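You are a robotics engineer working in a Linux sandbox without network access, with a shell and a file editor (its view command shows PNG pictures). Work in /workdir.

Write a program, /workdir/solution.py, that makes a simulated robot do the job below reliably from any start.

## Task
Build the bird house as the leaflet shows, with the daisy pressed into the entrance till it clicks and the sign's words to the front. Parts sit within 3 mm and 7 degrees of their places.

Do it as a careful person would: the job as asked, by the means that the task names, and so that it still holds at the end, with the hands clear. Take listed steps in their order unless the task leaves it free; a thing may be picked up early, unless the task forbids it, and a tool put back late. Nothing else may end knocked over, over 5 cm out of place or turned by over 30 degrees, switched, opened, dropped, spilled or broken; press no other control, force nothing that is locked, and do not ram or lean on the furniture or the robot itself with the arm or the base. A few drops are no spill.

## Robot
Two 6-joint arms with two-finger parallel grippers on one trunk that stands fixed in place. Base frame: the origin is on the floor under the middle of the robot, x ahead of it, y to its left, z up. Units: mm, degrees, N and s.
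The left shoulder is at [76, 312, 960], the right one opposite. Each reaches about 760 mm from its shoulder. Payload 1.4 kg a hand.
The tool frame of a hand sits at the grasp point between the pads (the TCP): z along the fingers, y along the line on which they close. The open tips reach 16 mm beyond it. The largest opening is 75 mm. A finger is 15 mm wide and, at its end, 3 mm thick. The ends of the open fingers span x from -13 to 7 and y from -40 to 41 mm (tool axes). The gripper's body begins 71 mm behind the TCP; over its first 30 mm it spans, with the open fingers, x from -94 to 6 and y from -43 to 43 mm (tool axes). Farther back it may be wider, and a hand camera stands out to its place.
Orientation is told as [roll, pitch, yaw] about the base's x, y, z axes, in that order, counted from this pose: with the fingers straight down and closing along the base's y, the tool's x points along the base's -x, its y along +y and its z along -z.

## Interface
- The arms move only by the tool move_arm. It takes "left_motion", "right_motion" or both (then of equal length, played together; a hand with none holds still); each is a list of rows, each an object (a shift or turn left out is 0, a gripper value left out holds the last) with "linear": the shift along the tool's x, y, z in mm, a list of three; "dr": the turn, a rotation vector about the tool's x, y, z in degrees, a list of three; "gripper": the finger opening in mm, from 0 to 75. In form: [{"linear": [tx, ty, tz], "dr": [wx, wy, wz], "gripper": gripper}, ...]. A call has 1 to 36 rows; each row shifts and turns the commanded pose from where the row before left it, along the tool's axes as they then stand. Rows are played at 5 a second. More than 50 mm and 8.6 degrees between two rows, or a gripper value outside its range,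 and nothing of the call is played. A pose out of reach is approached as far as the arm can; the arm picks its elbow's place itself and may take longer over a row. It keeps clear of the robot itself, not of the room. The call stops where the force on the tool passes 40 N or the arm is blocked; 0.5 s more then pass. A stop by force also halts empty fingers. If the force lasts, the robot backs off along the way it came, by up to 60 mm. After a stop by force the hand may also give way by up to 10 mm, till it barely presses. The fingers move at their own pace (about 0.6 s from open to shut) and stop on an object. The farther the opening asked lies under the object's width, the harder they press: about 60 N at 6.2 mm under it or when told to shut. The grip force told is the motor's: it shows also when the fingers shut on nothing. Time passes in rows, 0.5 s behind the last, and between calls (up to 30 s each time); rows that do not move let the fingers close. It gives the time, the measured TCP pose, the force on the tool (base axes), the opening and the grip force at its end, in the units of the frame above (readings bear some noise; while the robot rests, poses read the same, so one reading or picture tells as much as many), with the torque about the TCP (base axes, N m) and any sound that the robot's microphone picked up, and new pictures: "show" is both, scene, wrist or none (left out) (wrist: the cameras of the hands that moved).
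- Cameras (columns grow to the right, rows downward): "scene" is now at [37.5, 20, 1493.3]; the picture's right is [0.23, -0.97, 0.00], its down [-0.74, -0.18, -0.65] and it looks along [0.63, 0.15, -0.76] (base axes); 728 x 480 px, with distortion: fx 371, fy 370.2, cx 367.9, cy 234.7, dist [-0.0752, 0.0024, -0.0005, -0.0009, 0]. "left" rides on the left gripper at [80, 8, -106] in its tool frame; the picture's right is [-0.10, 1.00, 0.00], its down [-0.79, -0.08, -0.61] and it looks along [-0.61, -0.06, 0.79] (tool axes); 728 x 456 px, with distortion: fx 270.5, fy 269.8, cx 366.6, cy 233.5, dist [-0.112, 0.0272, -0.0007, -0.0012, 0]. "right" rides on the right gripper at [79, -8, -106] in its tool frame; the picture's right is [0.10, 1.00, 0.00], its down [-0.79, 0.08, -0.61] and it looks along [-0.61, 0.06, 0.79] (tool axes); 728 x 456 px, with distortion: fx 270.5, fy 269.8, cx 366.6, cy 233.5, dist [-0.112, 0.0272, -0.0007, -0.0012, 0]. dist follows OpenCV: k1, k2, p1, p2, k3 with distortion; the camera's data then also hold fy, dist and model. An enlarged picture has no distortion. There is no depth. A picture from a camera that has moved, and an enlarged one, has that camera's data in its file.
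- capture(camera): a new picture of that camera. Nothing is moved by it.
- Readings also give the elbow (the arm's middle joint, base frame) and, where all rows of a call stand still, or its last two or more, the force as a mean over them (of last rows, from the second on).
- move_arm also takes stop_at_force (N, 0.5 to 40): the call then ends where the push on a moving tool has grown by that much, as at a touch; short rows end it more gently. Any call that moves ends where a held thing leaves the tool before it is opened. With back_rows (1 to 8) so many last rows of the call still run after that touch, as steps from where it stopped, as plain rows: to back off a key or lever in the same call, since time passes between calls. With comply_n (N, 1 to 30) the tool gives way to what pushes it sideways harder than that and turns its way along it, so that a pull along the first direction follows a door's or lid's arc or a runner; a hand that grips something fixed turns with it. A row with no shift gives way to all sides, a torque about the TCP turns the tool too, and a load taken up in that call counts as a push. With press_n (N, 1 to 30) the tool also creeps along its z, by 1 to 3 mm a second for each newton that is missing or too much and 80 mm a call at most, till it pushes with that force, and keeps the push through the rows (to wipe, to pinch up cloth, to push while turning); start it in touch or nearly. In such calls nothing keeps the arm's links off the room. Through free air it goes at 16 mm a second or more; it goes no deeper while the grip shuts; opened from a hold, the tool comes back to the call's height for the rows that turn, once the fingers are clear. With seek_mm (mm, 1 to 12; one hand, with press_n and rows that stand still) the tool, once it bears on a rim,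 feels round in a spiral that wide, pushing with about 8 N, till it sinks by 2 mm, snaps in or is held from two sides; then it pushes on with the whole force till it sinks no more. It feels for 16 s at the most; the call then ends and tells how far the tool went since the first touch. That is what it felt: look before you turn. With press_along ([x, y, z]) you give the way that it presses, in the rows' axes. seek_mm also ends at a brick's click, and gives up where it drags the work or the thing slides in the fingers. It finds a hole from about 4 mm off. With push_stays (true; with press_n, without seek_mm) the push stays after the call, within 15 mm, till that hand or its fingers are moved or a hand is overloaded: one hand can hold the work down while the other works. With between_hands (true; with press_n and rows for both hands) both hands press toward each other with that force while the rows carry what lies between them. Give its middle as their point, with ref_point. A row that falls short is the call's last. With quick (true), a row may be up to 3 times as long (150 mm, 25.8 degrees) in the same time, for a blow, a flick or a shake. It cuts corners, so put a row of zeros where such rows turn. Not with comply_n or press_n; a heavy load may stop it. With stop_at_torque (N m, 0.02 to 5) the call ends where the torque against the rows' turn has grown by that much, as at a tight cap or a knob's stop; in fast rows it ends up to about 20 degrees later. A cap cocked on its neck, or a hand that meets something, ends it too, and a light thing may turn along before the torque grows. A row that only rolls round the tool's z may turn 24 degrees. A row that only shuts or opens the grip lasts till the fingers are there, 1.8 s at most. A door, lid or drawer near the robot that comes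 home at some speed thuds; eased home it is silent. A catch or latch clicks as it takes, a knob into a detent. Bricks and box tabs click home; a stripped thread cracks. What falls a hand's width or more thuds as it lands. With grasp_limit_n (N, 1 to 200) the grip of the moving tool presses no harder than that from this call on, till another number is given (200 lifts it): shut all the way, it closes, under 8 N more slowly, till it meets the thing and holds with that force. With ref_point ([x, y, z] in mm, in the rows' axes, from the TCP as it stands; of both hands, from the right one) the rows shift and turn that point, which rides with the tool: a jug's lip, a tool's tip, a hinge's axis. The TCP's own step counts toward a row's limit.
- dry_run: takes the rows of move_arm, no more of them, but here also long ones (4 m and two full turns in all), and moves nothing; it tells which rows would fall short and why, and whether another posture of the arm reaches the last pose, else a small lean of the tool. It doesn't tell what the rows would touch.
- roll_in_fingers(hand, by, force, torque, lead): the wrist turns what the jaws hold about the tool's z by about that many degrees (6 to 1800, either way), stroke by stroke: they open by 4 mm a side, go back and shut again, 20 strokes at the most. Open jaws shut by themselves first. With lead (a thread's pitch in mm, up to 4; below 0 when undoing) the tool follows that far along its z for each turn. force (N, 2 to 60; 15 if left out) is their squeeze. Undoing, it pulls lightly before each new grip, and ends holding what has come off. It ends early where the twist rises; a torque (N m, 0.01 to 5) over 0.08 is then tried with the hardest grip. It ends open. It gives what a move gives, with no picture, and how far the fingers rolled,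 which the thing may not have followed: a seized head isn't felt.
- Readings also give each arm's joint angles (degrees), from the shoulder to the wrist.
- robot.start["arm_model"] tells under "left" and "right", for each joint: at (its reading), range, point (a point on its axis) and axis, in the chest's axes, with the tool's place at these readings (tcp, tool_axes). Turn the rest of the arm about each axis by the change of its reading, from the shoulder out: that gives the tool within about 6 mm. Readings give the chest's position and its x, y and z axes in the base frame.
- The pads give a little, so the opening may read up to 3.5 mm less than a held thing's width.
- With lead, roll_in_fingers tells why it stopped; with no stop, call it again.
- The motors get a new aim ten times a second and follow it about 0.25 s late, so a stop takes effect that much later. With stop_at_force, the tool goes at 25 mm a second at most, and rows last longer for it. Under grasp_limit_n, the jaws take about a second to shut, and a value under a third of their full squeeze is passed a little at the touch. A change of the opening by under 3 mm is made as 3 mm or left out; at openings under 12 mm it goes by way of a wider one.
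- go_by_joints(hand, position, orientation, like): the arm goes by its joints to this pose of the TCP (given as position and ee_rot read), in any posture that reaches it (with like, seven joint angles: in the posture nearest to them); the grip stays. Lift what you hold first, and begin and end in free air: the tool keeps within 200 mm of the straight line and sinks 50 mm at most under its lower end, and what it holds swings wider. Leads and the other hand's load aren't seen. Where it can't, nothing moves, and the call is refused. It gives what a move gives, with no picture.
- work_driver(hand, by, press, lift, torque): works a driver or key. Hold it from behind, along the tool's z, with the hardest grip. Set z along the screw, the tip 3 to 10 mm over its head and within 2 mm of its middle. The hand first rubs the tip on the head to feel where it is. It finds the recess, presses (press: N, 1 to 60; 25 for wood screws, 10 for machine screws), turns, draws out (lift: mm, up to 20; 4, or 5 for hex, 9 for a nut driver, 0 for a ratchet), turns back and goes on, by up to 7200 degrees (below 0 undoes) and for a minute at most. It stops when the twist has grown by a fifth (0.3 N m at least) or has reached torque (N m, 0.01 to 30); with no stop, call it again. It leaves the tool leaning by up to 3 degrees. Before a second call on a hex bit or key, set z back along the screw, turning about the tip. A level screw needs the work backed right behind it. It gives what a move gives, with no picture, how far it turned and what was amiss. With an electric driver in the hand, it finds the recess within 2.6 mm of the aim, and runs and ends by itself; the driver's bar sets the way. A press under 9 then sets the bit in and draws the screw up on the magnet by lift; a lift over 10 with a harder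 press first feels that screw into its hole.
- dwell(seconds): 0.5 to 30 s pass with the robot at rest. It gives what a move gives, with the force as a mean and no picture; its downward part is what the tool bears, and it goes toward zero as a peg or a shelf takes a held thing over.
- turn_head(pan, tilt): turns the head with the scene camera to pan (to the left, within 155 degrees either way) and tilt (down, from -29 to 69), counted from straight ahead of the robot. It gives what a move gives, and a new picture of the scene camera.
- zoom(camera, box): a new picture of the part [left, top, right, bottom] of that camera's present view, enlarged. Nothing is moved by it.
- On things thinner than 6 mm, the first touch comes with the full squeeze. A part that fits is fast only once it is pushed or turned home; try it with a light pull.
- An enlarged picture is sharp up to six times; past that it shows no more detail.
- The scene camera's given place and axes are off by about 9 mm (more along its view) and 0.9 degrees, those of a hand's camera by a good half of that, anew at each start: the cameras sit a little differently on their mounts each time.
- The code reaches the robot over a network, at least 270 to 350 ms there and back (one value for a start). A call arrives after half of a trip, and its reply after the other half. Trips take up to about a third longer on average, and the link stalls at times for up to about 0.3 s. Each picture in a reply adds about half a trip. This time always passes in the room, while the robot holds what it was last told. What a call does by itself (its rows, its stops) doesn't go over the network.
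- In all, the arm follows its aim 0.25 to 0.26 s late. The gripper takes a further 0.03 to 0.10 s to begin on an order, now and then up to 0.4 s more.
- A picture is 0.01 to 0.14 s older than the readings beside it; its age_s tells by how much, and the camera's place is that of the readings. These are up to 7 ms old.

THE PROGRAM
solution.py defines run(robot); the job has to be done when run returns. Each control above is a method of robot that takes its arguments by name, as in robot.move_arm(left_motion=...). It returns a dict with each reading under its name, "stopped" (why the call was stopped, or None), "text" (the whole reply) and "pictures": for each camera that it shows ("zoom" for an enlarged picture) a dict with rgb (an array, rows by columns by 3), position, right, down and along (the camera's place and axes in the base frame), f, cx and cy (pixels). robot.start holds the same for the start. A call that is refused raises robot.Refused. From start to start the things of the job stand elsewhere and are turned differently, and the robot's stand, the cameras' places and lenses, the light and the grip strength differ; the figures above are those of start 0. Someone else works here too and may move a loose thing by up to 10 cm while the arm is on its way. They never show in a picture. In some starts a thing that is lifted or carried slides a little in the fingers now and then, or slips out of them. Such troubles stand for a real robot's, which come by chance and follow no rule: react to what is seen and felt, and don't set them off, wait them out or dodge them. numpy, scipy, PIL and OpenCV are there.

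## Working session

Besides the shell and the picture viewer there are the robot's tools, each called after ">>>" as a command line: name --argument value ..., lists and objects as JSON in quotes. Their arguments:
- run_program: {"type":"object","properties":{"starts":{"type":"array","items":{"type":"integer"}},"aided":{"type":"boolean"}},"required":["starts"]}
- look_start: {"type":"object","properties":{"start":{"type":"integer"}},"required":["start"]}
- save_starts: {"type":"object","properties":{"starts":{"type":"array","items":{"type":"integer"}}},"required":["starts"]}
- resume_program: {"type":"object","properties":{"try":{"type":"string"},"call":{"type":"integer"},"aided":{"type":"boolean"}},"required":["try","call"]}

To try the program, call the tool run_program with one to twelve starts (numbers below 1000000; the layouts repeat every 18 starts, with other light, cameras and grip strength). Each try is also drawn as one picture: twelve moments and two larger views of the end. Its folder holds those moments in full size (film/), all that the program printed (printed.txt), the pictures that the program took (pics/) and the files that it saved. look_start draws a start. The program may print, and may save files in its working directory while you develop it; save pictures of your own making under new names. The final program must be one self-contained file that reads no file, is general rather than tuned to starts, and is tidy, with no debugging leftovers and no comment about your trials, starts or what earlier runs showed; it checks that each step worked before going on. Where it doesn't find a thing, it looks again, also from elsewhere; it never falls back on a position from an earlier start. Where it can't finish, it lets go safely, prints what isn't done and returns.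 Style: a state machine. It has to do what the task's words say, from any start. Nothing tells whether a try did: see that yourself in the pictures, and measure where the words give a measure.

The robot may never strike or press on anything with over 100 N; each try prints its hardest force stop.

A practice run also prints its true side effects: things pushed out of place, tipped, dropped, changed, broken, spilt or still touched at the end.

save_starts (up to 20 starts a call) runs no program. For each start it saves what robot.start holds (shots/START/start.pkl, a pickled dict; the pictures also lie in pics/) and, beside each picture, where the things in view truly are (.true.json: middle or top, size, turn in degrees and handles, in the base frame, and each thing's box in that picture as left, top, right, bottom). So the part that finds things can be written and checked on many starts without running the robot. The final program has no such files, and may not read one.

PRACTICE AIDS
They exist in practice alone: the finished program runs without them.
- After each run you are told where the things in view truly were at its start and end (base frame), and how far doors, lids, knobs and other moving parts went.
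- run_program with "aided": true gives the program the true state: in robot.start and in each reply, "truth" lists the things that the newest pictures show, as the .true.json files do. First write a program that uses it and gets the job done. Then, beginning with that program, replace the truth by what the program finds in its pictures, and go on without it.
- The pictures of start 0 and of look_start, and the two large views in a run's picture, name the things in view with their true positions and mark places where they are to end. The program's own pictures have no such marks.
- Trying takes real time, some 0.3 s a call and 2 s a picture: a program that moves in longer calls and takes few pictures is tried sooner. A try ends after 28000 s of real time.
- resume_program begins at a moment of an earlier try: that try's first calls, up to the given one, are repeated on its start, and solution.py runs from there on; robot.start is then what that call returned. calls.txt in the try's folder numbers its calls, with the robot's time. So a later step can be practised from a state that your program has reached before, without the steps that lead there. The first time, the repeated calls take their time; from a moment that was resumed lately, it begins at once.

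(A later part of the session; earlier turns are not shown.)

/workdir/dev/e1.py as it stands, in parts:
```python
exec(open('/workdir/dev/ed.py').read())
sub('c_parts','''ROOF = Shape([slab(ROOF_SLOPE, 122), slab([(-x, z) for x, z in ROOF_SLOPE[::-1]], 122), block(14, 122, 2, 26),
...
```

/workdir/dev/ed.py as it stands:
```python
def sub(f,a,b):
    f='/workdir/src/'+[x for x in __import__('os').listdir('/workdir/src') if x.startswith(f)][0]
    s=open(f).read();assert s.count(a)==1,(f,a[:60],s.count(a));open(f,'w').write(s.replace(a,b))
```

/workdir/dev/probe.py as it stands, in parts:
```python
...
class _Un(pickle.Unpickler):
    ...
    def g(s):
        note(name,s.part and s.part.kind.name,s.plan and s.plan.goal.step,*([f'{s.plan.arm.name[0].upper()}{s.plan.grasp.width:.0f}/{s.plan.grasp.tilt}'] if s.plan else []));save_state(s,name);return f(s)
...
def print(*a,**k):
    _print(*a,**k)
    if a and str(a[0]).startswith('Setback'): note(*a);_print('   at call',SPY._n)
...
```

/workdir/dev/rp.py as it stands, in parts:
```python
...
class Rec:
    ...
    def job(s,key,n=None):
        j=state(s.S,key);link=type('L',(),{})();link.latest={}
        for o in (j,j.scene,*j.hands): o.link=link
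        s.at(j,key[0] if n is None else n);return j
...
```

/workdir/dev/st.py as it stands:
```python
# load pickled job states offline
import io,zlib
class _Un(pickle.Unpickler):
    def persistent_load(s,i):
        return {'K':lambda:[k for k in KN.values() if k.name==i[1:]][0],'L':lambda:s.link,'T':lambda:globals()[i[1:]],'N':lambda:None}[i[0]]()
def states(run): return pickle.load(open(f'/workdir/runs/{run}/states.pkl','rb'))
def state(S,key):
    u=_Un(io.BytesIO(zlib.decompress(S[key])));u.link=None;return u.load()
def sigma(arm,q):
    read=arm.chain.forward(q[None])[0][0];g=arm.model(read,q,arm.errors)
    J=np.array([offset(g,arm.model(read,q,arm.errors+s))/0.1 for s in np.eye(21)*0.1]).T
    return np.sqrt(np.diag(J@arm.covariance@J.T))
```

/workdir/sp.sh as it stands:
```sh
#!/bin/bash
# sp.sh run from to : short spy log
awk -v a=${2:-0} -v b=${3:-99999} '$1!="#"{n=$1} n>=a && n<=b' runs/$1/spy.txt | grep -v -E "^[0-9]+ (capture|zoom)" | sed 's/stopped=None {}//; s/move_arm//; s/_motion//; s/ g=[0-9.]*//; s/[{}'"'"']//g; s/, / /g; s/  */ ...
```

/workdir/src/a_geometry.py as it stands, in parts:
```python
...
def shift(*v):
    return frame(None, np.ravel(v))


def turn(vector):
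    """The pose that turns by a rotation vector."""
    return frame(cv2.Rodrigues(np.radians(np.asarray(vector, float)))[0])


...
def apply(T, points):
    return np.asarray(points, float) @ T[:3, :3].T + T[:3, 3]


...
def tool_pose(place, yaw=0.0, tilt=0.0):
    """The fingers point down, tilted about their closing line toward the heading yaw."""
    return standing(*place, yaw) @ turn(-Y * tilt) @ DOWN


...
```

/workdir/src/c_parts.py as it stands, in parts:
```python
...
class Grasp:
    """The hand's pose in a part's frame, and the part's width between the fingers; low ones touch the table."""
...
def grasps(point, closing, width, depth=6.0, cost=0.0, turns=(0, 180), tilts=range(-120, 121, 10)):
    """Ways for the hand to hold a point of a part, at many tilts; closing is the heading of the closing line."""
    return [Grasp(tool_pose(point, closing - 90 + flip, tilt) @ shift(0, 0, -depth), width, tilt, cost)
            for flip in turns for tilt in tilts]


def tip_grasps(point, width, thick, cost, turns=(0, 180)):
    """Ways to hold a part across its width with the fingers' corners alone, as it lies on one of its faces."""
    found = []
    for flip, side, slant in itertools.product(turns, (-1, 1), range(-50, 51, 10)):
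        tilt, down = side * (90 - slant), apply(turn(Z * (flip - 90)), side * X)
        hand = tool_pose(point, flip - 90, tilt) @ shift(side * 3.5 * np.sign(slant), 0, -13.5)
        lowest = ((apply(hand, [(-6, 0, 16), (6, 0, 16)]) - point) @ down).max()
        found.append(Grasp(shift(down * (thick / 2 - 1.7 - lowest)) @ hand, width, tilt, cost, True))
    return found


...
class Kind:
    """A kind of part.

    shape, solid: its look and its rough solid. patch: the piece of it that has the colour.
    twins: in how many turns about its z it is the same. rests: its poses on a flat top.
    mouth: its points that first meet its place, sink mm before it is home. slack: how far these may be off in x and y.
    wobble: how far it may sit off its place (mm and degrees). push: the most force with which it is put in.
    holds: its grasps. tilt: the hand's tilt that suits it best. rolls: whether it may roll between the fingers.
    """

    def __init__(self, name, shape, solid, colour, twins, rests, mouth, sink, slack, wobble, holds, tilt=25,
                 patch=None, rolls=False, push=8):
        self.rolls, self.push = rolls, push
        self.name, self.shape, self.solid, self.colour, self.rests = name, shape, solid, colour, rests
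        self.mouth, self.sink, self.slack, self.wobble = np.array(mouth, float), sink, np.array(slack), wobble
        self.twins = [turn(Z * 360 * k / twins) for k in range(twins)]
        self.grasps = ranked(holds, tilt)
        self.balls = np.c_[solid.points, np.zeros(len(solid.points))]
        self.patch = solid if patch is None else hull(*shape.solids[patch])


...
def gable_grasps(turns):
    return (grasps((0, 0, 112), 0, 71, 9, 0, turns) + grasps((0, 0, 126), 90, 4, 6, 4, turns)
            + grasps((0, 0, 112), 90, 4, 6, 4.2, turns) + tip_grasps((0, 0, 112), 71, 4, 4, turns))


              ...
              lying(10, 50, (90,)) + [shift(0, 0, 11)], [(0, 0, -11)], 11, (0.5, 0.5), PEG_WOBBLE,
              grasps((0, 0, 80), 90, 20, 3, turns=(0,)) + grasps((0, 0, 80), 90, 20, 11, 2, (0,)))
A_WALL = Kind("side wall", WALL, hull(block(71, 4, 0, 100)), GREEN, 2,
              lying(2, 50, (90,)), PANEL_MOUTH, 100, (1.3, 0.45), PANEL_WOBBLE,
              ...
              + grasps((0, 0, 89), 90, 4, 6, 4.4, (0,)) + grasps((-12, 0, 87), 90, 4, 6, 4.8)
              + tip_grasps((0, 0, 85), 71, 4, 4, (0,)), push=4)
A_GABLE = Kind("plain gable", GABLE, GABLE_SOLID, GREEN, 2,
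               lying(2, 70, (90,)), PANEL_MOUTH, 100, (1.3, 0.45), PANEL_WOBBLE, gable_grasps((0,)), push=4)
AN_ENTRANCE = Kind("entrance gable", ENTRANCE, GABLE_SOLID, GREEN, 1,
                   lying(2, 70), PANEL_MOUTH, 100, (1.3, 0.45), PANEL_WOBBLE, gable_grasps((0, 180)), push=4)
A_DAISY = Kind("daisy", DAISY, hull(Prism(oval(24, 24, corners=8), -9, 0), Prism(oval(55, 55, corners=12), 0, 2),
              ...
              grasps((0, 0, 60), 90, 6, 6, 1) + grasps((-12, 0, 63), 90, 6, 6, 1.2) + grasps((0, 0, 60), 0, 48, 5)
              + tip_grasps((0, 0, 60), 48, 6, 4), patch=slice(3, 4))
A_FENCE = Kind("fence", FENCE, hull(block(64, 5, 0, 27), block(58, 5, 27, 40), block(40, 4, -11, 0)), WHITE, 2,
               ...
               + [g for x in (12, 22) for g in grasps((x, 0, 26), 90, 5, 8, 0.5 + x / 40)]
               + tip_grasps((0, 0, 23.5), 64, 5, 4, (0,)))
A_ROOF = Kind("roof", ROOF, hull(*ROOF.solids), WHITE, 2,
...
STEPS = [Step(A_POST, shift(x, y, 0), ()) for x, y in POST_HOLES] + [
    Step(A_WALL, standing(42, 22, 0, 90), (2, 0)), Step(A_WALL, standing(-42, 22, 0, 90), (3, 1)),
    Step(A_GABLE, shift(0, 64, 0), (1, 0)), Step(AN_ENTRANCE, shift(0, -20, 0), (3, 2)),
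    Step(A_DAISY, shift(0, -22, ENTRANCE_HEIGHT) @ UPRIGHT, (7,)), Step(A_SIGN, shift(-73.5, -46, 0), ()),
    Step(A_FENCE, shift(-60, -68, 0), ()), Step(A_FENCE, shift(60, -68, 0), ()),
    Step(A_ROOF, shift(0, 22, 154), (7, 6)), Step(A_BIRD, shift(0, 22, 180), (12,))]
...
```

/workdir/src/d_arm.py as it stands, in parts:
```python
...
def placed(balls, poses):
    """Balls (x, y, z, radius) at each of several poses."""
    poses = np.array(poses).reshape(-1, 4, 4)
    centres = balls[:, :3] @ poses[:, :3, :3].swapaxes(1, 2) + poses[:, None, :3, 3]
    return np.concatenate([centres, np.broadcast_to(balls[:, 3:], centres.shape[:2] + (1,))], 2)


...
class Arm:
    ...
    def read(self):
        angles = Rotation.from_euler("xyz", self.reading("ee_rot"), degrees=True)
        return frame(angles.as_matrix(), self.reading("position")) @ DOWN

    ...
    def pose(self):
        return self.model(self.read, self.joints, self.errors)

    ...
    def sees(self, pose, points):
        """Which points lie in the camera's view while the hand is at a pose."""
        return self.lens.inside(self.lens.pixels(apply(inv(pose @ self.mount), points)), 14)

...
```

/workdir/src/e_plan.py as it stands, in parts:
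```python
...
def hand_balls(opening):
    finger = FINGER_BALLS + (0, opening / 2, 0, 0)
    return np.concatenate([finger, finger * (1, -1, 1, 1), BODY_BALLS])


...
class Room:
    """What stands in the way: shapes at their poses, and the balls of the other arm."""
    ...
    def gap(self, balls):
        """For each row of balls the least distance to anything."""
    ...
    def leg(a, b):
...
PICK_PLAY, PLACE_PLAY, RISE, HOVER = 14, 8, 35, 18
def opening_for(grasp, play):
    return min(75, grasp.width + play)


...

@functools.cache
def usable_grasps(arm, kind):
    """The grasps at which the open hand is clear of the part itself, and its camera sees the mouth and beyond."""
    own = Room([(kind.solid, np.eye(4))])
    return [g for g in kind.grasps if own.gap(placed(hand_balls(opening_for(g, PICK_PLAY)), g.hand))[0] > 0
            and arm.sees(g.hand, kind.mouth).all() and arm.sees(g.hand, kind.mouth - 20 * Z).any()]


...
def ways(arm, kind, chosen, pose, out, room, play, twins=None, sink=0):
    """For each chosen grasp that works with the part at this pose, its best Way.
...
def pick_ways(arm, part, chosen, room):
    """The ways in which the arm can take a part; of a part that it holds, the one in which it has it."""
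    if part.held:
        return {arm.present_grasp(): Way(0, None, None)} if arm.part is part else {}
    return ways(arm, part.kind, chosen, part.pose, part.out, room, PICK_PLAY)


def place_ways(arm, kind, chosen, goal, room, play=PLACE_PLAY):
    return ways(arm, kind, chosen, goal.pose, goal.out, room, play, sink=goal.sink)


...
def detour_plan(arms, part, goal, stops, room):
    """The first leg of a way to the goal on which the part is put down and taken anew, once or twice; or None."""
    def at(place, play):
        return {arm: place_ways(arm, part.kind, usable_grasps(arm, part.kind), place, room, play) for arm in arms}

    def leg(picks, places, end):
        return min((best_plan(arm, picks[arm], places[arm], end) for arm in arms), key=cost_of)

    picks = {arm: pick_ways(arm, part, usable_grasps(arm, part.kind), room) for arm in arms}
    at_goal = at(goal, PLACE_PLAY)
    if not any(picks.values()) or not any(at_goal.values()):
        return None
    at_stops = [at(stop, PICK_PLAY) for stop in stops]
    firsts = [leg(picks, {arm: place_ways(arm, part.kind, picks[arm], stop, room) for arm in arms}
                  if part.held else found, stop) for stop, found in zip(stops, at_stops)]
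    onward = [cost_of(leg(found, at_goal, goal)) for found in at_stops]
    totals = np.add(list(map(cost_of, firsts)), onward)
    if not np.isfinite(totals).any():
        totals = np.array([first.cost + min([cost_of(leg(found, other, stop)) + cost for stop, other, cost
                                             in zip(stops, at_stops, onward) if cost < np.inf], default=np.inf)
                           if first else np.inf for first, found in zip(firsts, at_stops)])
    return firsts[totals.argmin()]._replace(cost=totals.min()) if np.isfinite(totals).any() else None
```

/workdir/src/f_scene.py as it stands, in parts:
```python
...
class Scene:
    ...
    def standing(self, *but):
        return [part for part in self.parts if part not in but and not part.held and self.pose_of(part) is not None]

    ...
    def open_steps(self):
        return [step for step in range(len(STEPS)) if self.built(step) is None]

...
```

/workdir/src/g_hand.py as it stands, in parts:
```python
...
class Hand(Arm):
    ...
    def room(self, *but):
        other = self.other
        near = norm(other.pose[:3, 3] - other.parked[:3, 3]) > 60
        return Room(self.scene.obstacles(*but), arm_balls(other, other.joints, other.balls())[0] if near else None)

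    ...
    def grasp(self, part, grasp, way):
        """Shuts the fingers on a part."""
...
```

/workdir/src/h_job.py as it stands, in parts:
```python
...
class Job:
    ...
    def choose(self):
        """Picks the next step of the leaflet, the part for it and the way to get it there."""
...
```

```bash
cd /workdir && awk '$1>=256 && $1<=266' runs/035_start2/vision.txt | cut -c1-140; awk '$1>=214 && $1<=258' runs/035_start13/vision.txt | grep -v "left\|right\|plate" | cut -c1-140; ./sp.sh 035_start13 214 258 130
```

```text
256 side wall sup=0.77 n=45 d=[ 0.01 -0.04 -0.02 -0.03 -0.01  0.03] at=[516.6 443.9 755.9] yaw=-90.3 up=1.00
257 post sup=0.23 n=135 d=[ 2.68 -2.23 -0.07 -0.07 -0.13  0.85] at=[424.3 272.5 767.9] yaw=-89.5 up=1.00
258 post sup=0.48 n=100 d=[-1.59  0.01 -1.15  0.01 10.52  0.  ] at=[525.5 413.5 766. ] yaw=-49.5 up=-0.00
258 post sup=0.48 n=101 d=[-0.2  -0.08 -0.49 -0.05  0.35 -0.02] at=[525.8 413.9 765.9] yaw=-49.1 up=0.00
258 post sup=0.41 n=111 d=[ 0.42  0.32 -1.31 -0.15  9.45 -0.19] at=[526.7 411.8 766.3] yaw=-50.6 up=0.00
259 post sup=0.94 n=112 d=[-0.22 -0.08 -0.04  0.27 -0.54  0.77] at=[435.3  21.1 765.1] yaw=91.7 up=1.00
259 post sup=0.82 n=111 d=[-0.06 -0.08 -0.13 -0.05  0.09  0.04] at=[519.6  22.7 765.4] yaw=-88.4 up=1.00
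259 post sup=0.89 n=134 d=[ 0.1   0.08 -0.09  0.37  0.2   0.16] at=[518.2 106.9 766. ] yaw=1.1 up=1.00
261 left sup=0.80 n=279 d=[ 0.18 -1.74  0.25  0.08  0.27  0.1 ] at=[535.4 379.4 756.2] yaw=-90.2 up=1.00
262 post sup=0.35 n=74 d=[-0.26 -0.58 -0.   -2.01  0.    0.17] at=[525.  413.2 765.9] yaw=-150.1 up=-0.00
262 post sup=0.26 n=86 d=[ 0.09 -7.94 -0.24 -1.99 -0.12  0.07] at=[530.  407.8 766.3] yaw=-128.0 up=-0.01
262 post sup=0.25 n=88 d=[-0.67 -7.92  0.03 -1.99 -0.01  0.05] at=[529.7 407.7 771.5] yaw=-114.3 up=-0.00
264 left sup=0.87 n=281 d=[-0.76 -0.87  0.27  0.08  0.18  0.2 ] at=[536.2 380.3 756.3] yaw=-90.1 up=1.00
265 post sup=0.15 n=78 d=[ 0.07 -1.15  0.   -1.53 -0.02 -0.04] at=[525.8 413.6 766.3] yaw=-94.0 up=-0.00
265 post sup=0.19 n=74 d=[-0.02  5.52 -0.17 -0.05  0.03  0.02] at=[521.5 418.7 766.2] yaw=-97.0 up=-0.00
265 post sup=0.20 n=98 d=[ 0.85  5.96 -1.09 -0.84  0.07  0.08] at=[521.9 419.7 773.1] yaw=-131.2 up=-0.00
214 post sup=0.79 n=121 d=[ 0.12  0.38 -0.1  -0.16  0.13 -0.3 ] at=[397.9 -67.7 765.6] yaw=-1.0 up=1.00
214 post sup=0.79 n=135 d=[ 0.45  0.03  0.05 -0.15 -0.27  0.48] at=[398.2 -67.7 766.1] yaw=-1.0 up=1.00
214 post sup=0.73 n=121 d=[-0.06 -0.02 -0.07 -0.2  -0.38 -0.89] at=[481.8 -69.8 765.4] yaw=-91.6 up=1.00
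214 post sup=0.73 n=134 d=[ 0.01  0.41  0.16  0.31 -0.09 -0.14] at=[482.1 -69.9 766.2] yaw=-91.6 up=1.00
214 post sup=0.87 n=122 d=[ 0.11  0.03 -0.02 -0.04 -0.24 -0.02] at=[483.8  14.2 765.7] yaw=-2.0 up=1.00
218 post sup=0.44 n=118 d=[ 0.13 -0.96 -0.1  -0.73 -0.02  0.29] at=[282.  168.7 768. ] yaw=159.2 up=-0.03
218 post sup=0.46 n=118 d=[-0.2  -1.14 -0.18 -0.77  0.08  0.48] at=[282.2 168.6 767.7] yaw=157.2 up=-0.03
218 post sup=0.44 n=115 d=[ 0.66 -1.85  0.89 -0.89 -0.23 -0.04] at=[281.9 167.4 762.6] yaw=163.6 up=-0.04
221 post sup=0.46 n=105 d=[-0.07  0.29  0.16  0.08 -0.01  0.05] at=[280.8 170.3 767.9] yaw=161.5 up=-0.03
221 post sup=0.50 n=101 d=[ 0.19  0.32  1.95  0.1  -0.08 -0.03] at=[279.5 169.1 768.1] yaw=162.7 up=-0.03
221 post sup=0.46 n=101 d=[ 0.59 -0.06  1.12  0.16  0.09 -0.14] at=[280.3 169.4 762.6] yaw=161.4 up=-0.03
226 post sup=0.21 n=137 d=[ 3.46  2.36  0.06 -0.11 -0.04 -0.36] at=[269.4 128.1 768.1] yaw=-90.8 up=1.00
227 post sup=0.25 n=127 d=[11.24  0.03  0.43  0.01 -3.4   0.02] at=[ 173.9 -630.8  760. ] yaw=-168.4 up=-0.00
227 post sup=0.29 n=118 d=[ 7.38  0.03 -1.06  0.    0.02  0.  ] at=[ 166.9 -633.3  760.1] yaw=-168.4 up=-0.00
227 post sup=0.24 n=127 d=[11.24  0.22  0.44  0.   -3.39  0.09] at=[ 173.9 -630.8  760.2] yaw=-168.4 up=-0.00
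228 post sup=0.11 n=144 d=[ 2.41 -4.03  0.11  0.   -0.01  1.26] at=[ 312.1 -520.4  761.1] yaw=1.3 up=1.00
228 post sup=0.11 n=144 d=[ 0.06 -0.05  0.   -0.01 -0.   -0.16] at=[ 312.2 -520.5  761. ] yaw=1.1 up=1.00
228 post sup=0.11 n=145 d=[ 1.72 -2.66  2.21 -0.22 -0.13  0.78] at=[ 311.4 -519.   763.2] yaw=0.8 up=1.00
229 post sup=0.18 n=145 d=[ 8.   -0.   -0.31 -0.04 -6.43  0.02] at=[ 640.4 -544.3  760. ] yaw=-111.4 up=0.00
229 post sup=0.18 n=144 d=[ 0.25 -0.03  1.16  0.03 -6.15 -0.01] at=[ 639.2 -544.1  760. ] yaw=-117.6 up=0.00
229 post sup=0.20 n=143 d=[ 7.61  0.44  0.48 -0.82 -6.54  0.52] at=[ 639.7 -543.7  760.4] yaw=-111.5 up=0.01
230 post sup=0.42 n=146 d=[-2.29 -0.02  1.14  0.01  0.12  0.03] at=[280.4 171.2 766. ] yaw=-44.9 up=-0.00
230 post sup=0.42 n=146 d=[ 0.01 -0.01 -0.02  0.01 -0.    0.02] at=[280.4 171.2 766. ] yaw=-44.9 up=-0.00
230 post sup=0.70 n=125 d=[-1.93  2.11  1.06  1.99  0.3   3.96] at=[280.7 171.  768.1] yaw=-44.8 up=-0.03
231 post sup=0.79 n=123 d=[ 0.19  0.37 -0.08 -0.17  0.08 -0.31] at=[397.9 -67.7 765.6] yaw=-1.0 up=1.00
231 post sup=0.79 n=135 d=[ 0.39  0.05  0.01 -0.13 -0.22  0.46] at=[398.1 -67.7 766. ] yaw=-1.0 up=1.00
231 post sup=0.73 n=121 d=[-0.05 -0.04 -0.08 -0.22 -0.39 -0.91] at=[481.8 -69.8 765.4] yaw=-91.6 up=1.00
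231 post sup=0.74 n=134 d=[ 0.02  0.38  0.15  0.28 -0.1  -0.14] at=[482.1 -69.9 766.2] yaw=-91.6 up=1.00
231 post sup=0.87 n=122 d=[ 0.11  0.02 -0.01 -0.05 -0.24 -0.02] at=[483.8  14.2 765.7] yaw=-2.0 up=1.00
235 post sup=0.42 n=86 d=[ 0.05 -1.16  0.03 -0.93  0.04  0.  ] at=[281.6 169.8 767.9] yaw=163.3 up=-0.04
235 post sup=0.54 n=86 d=[-0.   -1.26  2.43 -1.    0.07  0.13] at=[279.9 168.  767.7] yaw=162.1 up=-0.04
235 post sup=0.56 n=86 d=[ 0.16 -0.38  2.58 -0.85  0.03  0.22] at=[279.2 168.5 773.8] yaw=162.1 up=-0.04
243 post sup=0.55 n=67 d=[ 0.7  -0.62  0.89 -0.3  -0.11  0.02] at=[412.2 114.9 831.9] yaw=103.0 up=-0.01
243 post sup=0.53 n=67 d=[ 0.26 -0.63  0.8  -0.29 -0.07  0.04] at=[412.2 114.8 831.5] yaw=101.3 up=-0.01
243 post sup=0.79 n=43 d=[-0.38  0.33  0.68  0.32  0.93 -0.03] at=[413.1 115.9 847.3] yaw=90.3 up=-0.20
246 post sup=0.56 n=65 d=[ 0.73 -0.71  0.87 -0.35 -0.11  0.03] at=[409.5 115.6 779. ] yaw=3.8 up=-0.00
246 post sup=0.53 n=65 d=[ 0.35 -0.76  0.79 -0.37 -0.08  0.04] at=[409.4 115.5 778.6] yaw=-5.2 up=0.00
246 post sup=0.79 n=40 d=[0.38 0.21 0.58 0.23 0.53 0.  ] at=[410.5 116.5 795.1] yaw=88.8 up=-0.20
252 post sup=0.77 n=187 d=[ 0.25  2.35 -1.98  1.24 -0.14  5.83] at=[411.8 111.8 765.7] yaw=-1.5 up=0.00
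257 post sup=0.53 n=121 d=[-0.15 -0.55 -1.37  0.06 -0.   -0.08] at=[413.7 112.2 766.2] yaw=1.6 up=-0.00
258 post sup=0.79 n=121 d=[ 0.13  0.39 -0.11 -0.15  0.12 -0.33] at=[397.9 -67.7 765.6] yaw=-1.1 up=1.00
258 post sup=0.79 n=135 d=[ 0.45  0.05  0.04 -0.13 -0.26  0.47] at=[398.2 -67.7 766. ] yaw=-1.0 up=1.00
258 post sup=0.73 n=121 d=[-0.07 -0.04 -0.08 -0.22 -0.37 -0.91] at=[481.8 -69.8 765.4] yaw=-91.6 up=1.00
258 post sup=0.74 n=134 d=[ 0.01  0.39  0.16  0.29 -0.09 -0.16] at=[482.1 -69.9 766.2] yaw=-91.6 up=1.00
258 post sup=0.88 n=122 d=[ 0.1   0.01 -0.02 -0.05 -0.24 -0.01] at=[483.8  14.2 765.7] yaw=-1.9 up=1.00
# choose post None
# plan_righting post None
# pick post None L20/-100
215 left: 36 t=428.3 p=[259.5 140.8 830.1] r=[-2.9 7.8 46.9] f=[3.3 -0.2 -0.5] gap=34.3 
216 left: 2 t=429.6 p=[240.0 126.5 821.6] r=[-2.0 8.5 46.4] f=[0.9 -0.5 0.0] gap=34.3 
219 left: 3 t=432.5 p=[238.6 127.3 857.6] r=[-1.9 8.5 46.0] f=[-0.2 0.8 -1.4] gap=34.3 
# Setback: the post is not where it was.
# recover post None L20/-100
# survey post None L20/-100
222 left: 36 t=442.1 p=[218.4 511.0 1011.3] r=[-1.2 -4.5 54.3] f=[-0.8 -1.0 -1.0] gap=34.3 
223 left: 2 t=443.4 p=[196.8 525.8 1019.4] r=[-0.2 -4.9 54.8] f=[0.1 -2.3 -2.2] gap=34.3 
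224 turn_head pan: 0 tilt: 52 t=444.7 p=[195.5 -526.0 1020.2] r=[0.1 -5.1 -55.1] f=[-0.1 0.1 0.0] gap=28.3 
# choose post None
# plan_righting post None
# pick post None L20/-110
232 left: 36 t=470.5 p=[242.4 131.3 828.7] r=[-1.8 18.7 46.1] f=[-3.3 2.7 1.3] gap=34.3 
233 left: 1 t=471.6 p=[244.2 130.8 820.5] r=[-1.5 18.8 46.1] f=[-2.0 0.1 0.4] gap=34.3 
236 left: 3 t=474.5 p=[241.9 123.9 801.4] r=[-2.0 18.5 44.9] f=[0.2 1.6 0.3] gap=34.3 
237 left: 6 t=476.5 p=[237.0 116.1 774.4] r=[-1.8 18.6 44.9] f=[0.4 0.8 1.7] gap=34.3 
238 left: 1 t=477.6 p=[235.9 116.2 774.6] r=[-1.3 18.5 45.2] f=[-0.5 0.6 0.5] gap=34.3 
239 left: 1 t=478.8 p=[235.4 116.2 774.4] r=[-1.3 18.8 45.3] f=[-1.3 -0.1 1.6] gap=19.2 
240 left: 6 t=480.8 p=[233.7 117.3 807.4] r=[-0.7 19.0 45.5] f=[-1.6 -0.1 -0.5] gap=19.2 
# steady post None L20/-110
# carry post None L20/-110
241 left: 30 t=488.4 p=[423.9 193.7 842.5] r=[-1.3 21.0 -89.2] f=[-0.3 0.0 -0.4] gap=19.2 
# mouth [[66.0 2.7 -0.1]] rot [-0.1 -0.5 -0.2] lag [ 0.4 -0.8 3.1]
# insert post None L20/-110
244 left: 11 t=493.5 p=[421.0 194.2 790.2] r=[-1.6 21.4 -89.3] f=[-1.5 2.2 0.6] gap=19.2 
# mouth [[13.8 -0.5 1.5]] rot [-0. -0. -0.2] lag [-0.2 -0.6 3.7]
247 left: 5 t=497.1 p=[422.5 193.6 780.8] r=[-1.4 21.5 -89.2] f=[-1.6 -0.1 2.4] gap=19.2 
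248 left: 4 t=498.7 p=[423.7 193.9 781.7] r=[-1.2 21.4 -89.0] f=[-0.6 -0.1 -0.8] gap=19.2 
# release post None L20/-110
249 left: 1 t=500.2 p=[422.8 194.2 780.6] r=[-1.0 21.6 -89.0] f=[0.2 0.0 -1.4] gap=28.3 
250 left: 8 t=502.6 p=[422.6 181.2 819.8] r=[-1.3 22.2 -89.2] f=[0.7 0.7 -1.5] gap=28.3 
# check post None L20/-110
# seat (np.True_ array([ 0.2 2.4 -2. 1.2 -0.1 5.8]))
# survey post None L20/-110
253 left: 36 t=512.2 p=[248.7 496.7 1015.8] r=[3.6 -2.1 29.0] f=[0.2 0.9 0.3] gap=28.3 
254 left: 9 t=514.8 p=[196.4 525.4 1022.1] r=[-0.4 -5.2 54.6] f=[-0.7 0.2 -0.4] gap=28.3 
255 turn_head pan: 0 tilt: 52 t=516.1 p=[195.4 -526.0 1020.3] r=[0.0 -5.1 -55.1] f=[-0.8 0.0 -0.2] gap=28.3 
# choose post None
# plan_righting post None
# Setback: the post cannot be brought to its place.
# recover post None
# survey post None
```

```bash
cd /workdir && python - <<'E'
exec(open('/workdir/dev/ed.py').read())
sub('c_parts','''def tip_grasps(point, width, thick, cost, turns=(0, 180)):
    """Ways to hold a part across its width with the fingers' corners alone, as it lies on one of its faces."""
    found = []
    for flip, side, slant in itertools.product(turns, (-1, 1), range(-50, 51, 10)):
        tilt, down = side * (90 - slant), apply(turn(Z * (flip - 90)), side * X)
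        hand = tool_pose(point, flip - 90, tilt) @ shift(side * 3.5 * np.sign(slant), 0, -13.5)
        lowest = ((apply(hand, [(-6, 0, 16), (6, 0, 16)]) - point) @ down).max()
        found.append(Grasp(shift(down * (thick / 2 - 1.7 - lowest)) @ hand, width, tilt, cost, True))
    return found
''','''def tip_grasps(point, width, thick, cost, turns=(0, 180), spare=1.7):
    """Ways to hold a lying part across its width with the fingers' corners, which stay so far above its lower face."""
    found = []
    for flip, side, slant in itertools.product(turns, (-1, 1), range(-50, 51, 10)):
        tilt, down = side * (90 - slant), apply(turn(Z * (flip - 90)), side * X)
        hand = tool_pose(point, flip - 90, tilt) @ shift(side * 3.5 * np.sign(slant), 0, -13.5)
        lowest = ((apply(hand, [(-6, 0, 16), (6, 0, 16)]) - point) @ down).max()
        found.append(Grasp(shift(down * (thick / 2 - spare - lowest)) @ hand, width, tilt, cost, spare < 2))
    return found


def grasps_along(heights, width, thick, turns=(0, 180), spare=1.7):
    return [grasp for z in heights for grasp in tip_grasps((0, 0, z), width, thick, 5 + spare / 7, turns, spare)]
''')
sub('c_parts','''    holds: its grasps. tilt: the hand's tilt that suits it best. rolls: whether it may roll between the fingers.
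''','''    holds: its grasps. tilt: the hand's tilt that suits it best. rolls: whether it may roll between the fingers.
    rough: more grasps, by which it can be got out of an awkward spot where it lies.
''')
sub('c_parts','''                 patch=None, rolls=False, push=8):
        self.rolls, self.push = rolls, push
''','''                 patch=None, rolls=False, push=8, rough=()):
        self.rolls, self.push, self.rough = rolls, push, list(rough)
''')
sub('c_parts','''grasps((0, 0, 80), 90, 20, 3, turns=(0,)) + grasps((0, 0, 80), 90, 20, 11, 2, (0,)))
''','''grasps((0, 0, 80), 90, 20, 3, turns=(0,)) + grasps((0, 0, 80), 90, 20, 11, 2, (0,)),
              rough=[g for spare in (4, 14) for g in grasps_along(range(8, 95, 14), 20, 20, (0,), spare)])
''')
sub('c_parts','''tip_grasps((0, 0, 85), 71, 4, 4, (0,)), push=4)''','''tip_grasps((0, 0, 85), 71, 4, 4, (0,)), push=4, rough=grasps_along(range(10, 95, 14), 71, 4, (0,)))''')
sub('c_parts','''PANEL_WOBBLE, gable_grasps((0,)), push=4)''','''PANEL_WOBBLE, gable_grasps((0,)), push=4,
               rough=grasps_along(range(10, 110, 14), 71, 4, (0,)))''')
sub('c_parts','''PANEL_WOBBLE, gable_grasps((0, 180)), push=4)''','''PANEL_WOBBLE, gable_grasps((0, 180)), push=4,
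                   rough=grasps_along(range(10, 110, 14), 71, 4))''')
sub('c_parts','''tip_grasps((0, 0, 60), 48, 6, 4), patch=slice(3, 4))''','''tip_grasps((0, 0, 60), 48, 6, 4), patch=slice(3, 4), rough=grasps_along((16, 30), 12, 7))''')
sub('c_parts','''tip_grasps((0, 0, 23.5), 64, 5, 4, (0,)))''','''tip_grasps((0, 0, 23.5), 64, 5, 4, (0,)), rough=grasps_along((3.5,), 64, 5, (0,)))''')
sub('e_plan','''@functools.cache
def usable_grasps(arm, kind):
    """The grasps at which the open hand is clear of the part itself, and its camera sees the mouth and beyond."""
    own = Room([(kind.solid, np.eye(4))])
    return [g for g in kind.grasps if own.gap(placed(hand_balls(opening_for(g, PICK_PLAY)), g.hand))[0] > 0
            and arm.sees(g.hand, kind.mouth).all() and arm.sees(g.hand, kind.mouth - 20 * Z).any()]
''','''def shows_mouth(arm, kind, grasp):
    """Whether the hand's camera sees the mouth of a part that is held so, and what is beyond it."""
    return arm.sees(grasp.hand, kind.mouth).all() and arm.sees(grasp.hand, kind.mouth - 20 * Z).any()


@functools.cache
def usable_grasps(arm, kind, rough=False):
    """The grasps at which the open hand is clear of the part itself; but for the rough ones, those to put it in by."""
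    own = Room([(kind.solid, np.eye(4))])
    chosen = kind.grasps + kind.rough if rough else [g for g in kind.grasps if shows_mouth(arm, kind, g)]
    return [g for g in chosen if own.gap(placed(hand_balls(opening_for(g, PICK_PLAY)), g.hand))[0] > 0]
''')
sub('e_plan','''    return ways(arm, kind, chosen, goal.pose, goal.out, room, play, sink=goal.sink)
''','''    chosen = [grasp for grasp in chosen if not goal.sink or shows_mouth(arm, kind, grasp)]
    return ways(arm, kind, chosen, goal.pose, goal.out, room, play, sink=goal.sink)
''')
sub('e_plan','''    picks = {arm: pick_ways(arm, part, usable_grasps(arm, part.kind), room) for arm in arms}
''','''    picks = {arm: pick_ways(arm, part, usable_grasps(arm, part.kind, True), room) for arm in arms}
''')
sub('e_plan','''    firsts = [leg(picks, {arm: place_ways(arm, part.kind, picks[arm], stop, room) for arm in arms}
                  if part.held else found, stop) for stop, found in zip(stops, at_stops)]
''','''    firsts = [leg(picks, {arm: place_ways(arm, part.kind, picks[arm], stop, room) for arm in arms}, stop)
              for stop in stops]
''')
E
cat > dev/t58.py <<'E'
exec(open('/workdir/dev/rp.py').read())
import time
for run in sys.argv[1:]:
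    R=Rec(run);key=[k for k in R.keys if k[1]=='choose'][-1];j=R.job(key);sc=j.scene;j.fruitless=0
    step=sc.open_steps()[0];kind=STEPS[step].kind;t=time.time()
    for p in [p for p in sc.standing() if p.kind is kind and p.step is None]:
        print(run,kind.name,[(arm.name,[(g.width,g.tilt,round(g.hand[2,3]),round(w.cost,1)) for g,w in pick_ways(arm,p,usable_grasps(arm,kind,True),arm.room(p)).items()][:8]) for arm in j.hands])
    try:
        print('  ',j.choose().__name__,end=' ');p=j.plan
        if p: print(round(p.cost,1),p.arm.name,p.grasp.width,p.grasp.tilt,p.goal.base,p.goal.pose[:3,3].round(),p.goal.pose[:3,2].round(1),p.goal.sink,round(time.time()-t))
    except Trouble as e: print('  ',e,round(time.time()-t))
E
python dev/t58.py 035_start{0,2,9,10,13,16,17} | sed 's/np.float64//g'
```

```text
035_start0 post [('left', [(20, -50, 14, (1.4)), (20, -40, 16, (1.6)), (20, -60, 26, (1.4)), (20, -50, 28, (1.4)), (20, -40, 30, (1.7)), (20, -60, 40, (1.3)), (20, -50, 42, (1.4)), (20, -40, 44, (1.8))]), ('right', [])]
   pick 10.3 left 20 -50 left [383. 378. 768.] [0. 0. 1.] 11 9
035_start2 post [('left', [(20, -60, 26, (1.6)), (20, -50, 28, (1.6)), (20, 130, 16, (2.9)), (20, 120, 18, (1.9)), (20, 110, 21, (1.5)), (20, 100, 23, (1.4)), (20, 90, 22, (1.4)), (20, 80, 21, (1.6))]), ('right', [])]
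   pick 10.5 left 20 -50 left [427. 415. 768.] [0. 0. 1.] 11 14
035_start9 post [('left', [(20, 90, 8, (2.1)), (20, 100, 23, (2.1)), (20, 90, 8, (1.0)), (20, 100, 23, (0.8)), (20, -70, 51, (1.7)), (20, -80, 63, (2.3)), (20, -70, 65, (1.4)), (20, -80, 77, (2.6))]), ('right', [(20, -70, 65, (2.0))])]
   pick 12.8 left 20 -70 left [396. 148. 768.] [0. 0. 1.] 11 7
035_start10 post [('left', []), ('right', [])]
   the post cannot be brought to its place 4
035_start13 post [('left', [(20, -100, 9, (4.5)), (20, -90, 8, (2.5)), (20, -100, 23, (3.8)), (20, -90, 8, (1.8))]), ('right', [])]
   pick 24.5 left 20 -90 left [412. 116. 766.] [0. 1. 0.] 0 13
035_start16 entrance gable [('left', [(71, 110, 79, (3.4)), (71, 100, 81, (1.7)), (71, 90, 80, (2.3)), (71, -90, 94, (2.5)), (71, -80, 93, (1.8)), (71, -70, 95, (1.5)), (71, -60, 98, (1.6)), (71, -50, 100, (1.8))]), ('right', [])]
   the entrance gable cannot be brought to its place 9
035_start17 side wall [('left', [(71, -50, 16, (1.3)), (71, -60, 28, (1.3)), (71, -50, 30, (1.4)), (71, -70, 39, (1.3)), (71, -60, 42, (1.3)), (71, -50, 44, (1.4)), (71, -80, 51, (1.3)), (71, -70, 53, (2.5))]), ('right', [])]
   the side wall cannot be brought to its place 11
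```

```bash
cd /workdir; ls; wc -l src/*.py; diff -r src bak/src_034 | head -150
```

```text
__pycache__
bak
dev
dry.sh
mk.sh
pics
runs
shots
solution.py
sp.sh
src
st.sh
start0
   233 src/a_geometry.py
   243 src/b_vision.py
   216 src/c_parts.py
   312 src/d_arm.py
   223 src/e_plan.py
   434 src/f_scene.py
   514 src/g_hand.py
   233 src/h_job.py
  2408 total
diff -r src/c_parts.py bak/src_034/c_parts.py
80,81c80,81
< def tip_grasps(point, width, thick, cost, turns=(0, 180), spare=1.7):
<     """Ways to hold a lying part across its width with the fingers' corners, which stay so far above its lower face."""
---
> def tip_grasps(point, width, thick, cost, turns=(0, 180)):
>     """Ways to hold a part across its width with the fingers' corners alone, as it lies on one of its faces."""
87c87
<         found.append(Grasp(shift(down * (thick / 2 - spare - lowest)) @ hand, width, tilt, cost, spare < 2))
---
>         found.append(Grasp(shift(down * (thick / 2 - 1.7 - lowest)) @ hand, width, tilt, cost, True))
91,94d90
< def grasps_along(heights, width, thick, turns=(0, 180), spare=1.7):
<     return [grasp for z in heights for grasp in tip_grasps((0, 0, z), width, thick, 5 + spare / 7, turns, spare)]
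< 
< 
118d113
<     rough: more grasps, by which it can be got out of an awkward spot where it lies.
122,123c117,118
<                  patch=None, rolls=False, push=8, rough=()):
<         self.rolls, self.push, self.rough = rolls, push, list(rough)
---
>                  patch=None, rolls=False, push=8):
>         self.rolls, self.push = rolls, push
144,145c139
<               grasps((0, 0, 80), 90, 20, 3, turns=(0,)) + grasps((0, 0, 80), 90, 20, 11, 2, (0,)),
<               rough=[g for spare in (4, 14) for g in grasps_along(range(8, 95, 14), 20, 20, (0,), spare)])
---
>               grasps((0, 0, 80), 90, 20, 3, turns=(0,)) + grasps((0, 0, 80), 90, 20, 11, 2, (0,)))
150c144
<               + tip_grasps((0, 0, 85), 71, 4, 4, (0,)), push=4, rough=grasps_along(range(10, 95, 14), 71, 4, (0,)))
---
>               + tip_grasps((0, 0, 85), 71, 4, 4, (0,)), push=4)
152,153c146
<                lying(2, 70, (90,)), PANEL_MOUTH, 100, (1.3, 0.45), PANEL_WOBBLE, gable_grasps((0,)), push=4,
<                rough=grasps_along(range(10, 110, 14), 71, 4, (0,)))
---
>                lying(2, 70, (90,)), PANEL_MOUTH, 100, (1.3, 0.45), PANEL_WOBBLE, gable_grasps((0,)), push=4)
155,156c148
<                    lying(2, 70), PANEL_MOUTH, 100, (1.3, 0.45), PANEL_WOBBLE, gable_grasps((0, 180)), push=4,
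<                    rough=grasps_along(range(10, 110, 14), 71, 4))
---
>                    lying(2, 70), PANEL_MOUTH, 100, (1.3, 0.45), PANEL_WOBBLE, gable_grasps((0, 180)), push=4)
166c158
<               + tip_grasps((0, 0, 60), 48, 6, 4), patch=slice(3, 4), rough=grasps_along((16, 30), 12, 7))
---
>               + tip_grasps((0, 0, 60), 48, 6, 4), patch=slice(3, 4))
171c163
<                + tip_grasps((0, 0, 23.5), 64, 5, 4, (0,)), rough=grasps_along((3.5,), 64, 5, (0,)))
---
>                + tip_grasps((0, 0, 23.5), 64, 5, 4, (0,)))
diff -r src/e_plan.py bak/src_034/e_plan.py
111,115d110
< def shows_mouth(arm, kind, grasp):
<     """Whether the hand's camera sees the mouth of a part that is held so, and what is beyond it."""
<     return arm.sees(grasp.hand, kind.mouth).all() and arm.sees(grasp.hand, kind.mouth - 20 * Z).any()
< 
< 
117,118c112,113
< def usable_grasps(arm, kind, rough=False):
<     """The grasps at which the open hand is clear of the part itself; but for the rough ones, those to put it in by."""
---
> def usable_grasps(arm, kind):
>     """The grasps at which the open hand is clear of the part itself, and its camera sees the mouth and beyond."""
120,121c115,116
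<     chosen = kind.grasps + kind.rough if rough else [g for g in kind.grasps if shows_mouth(arm, kind, g)]
<     return [g for g in chosen if own.gap(placed(hand_balls(opening_for(g, PICK_PLAY)), g.hand))[0] > 0]
---
>     return [g for g in kind.grasps if own.gap(placed(hand_balls(opening_for(g, PICK_PLAY)), g.hand))[0] > 0
>             and arm.sees(g.hand, kind.mouth).all() and arm.sees(g.hand, kind.mouth - 20 * Z).any()]
176d170
<     chosen = [grasp for grasp in chosen if not goal.sink or shows_mouth(arm, kind, grasp)]
210c204
<     picks = {arm: pick_ways(arm, part, usable_grasps(arm, part.kind, True), room) for arm in arms}
---
>     picks = {arm: pick_ways(arm, part, usable_grasps(arm, part.kind), room) for arm in arms}
215,216c209,210
<     firsts = [leg(picks, {arm: place_ways(arm, part.kind, picks[arm], stop, room) for arm in arms}, stop)
<               for stop in stops]
---
>     firsts = [leg(picks, {arm: place_ways(arm, part.kind, picks[arm], stop, room) for arm in arms}
>                   if part.held else found, stop) for stop, found in zip(stops, at_stops)]
```

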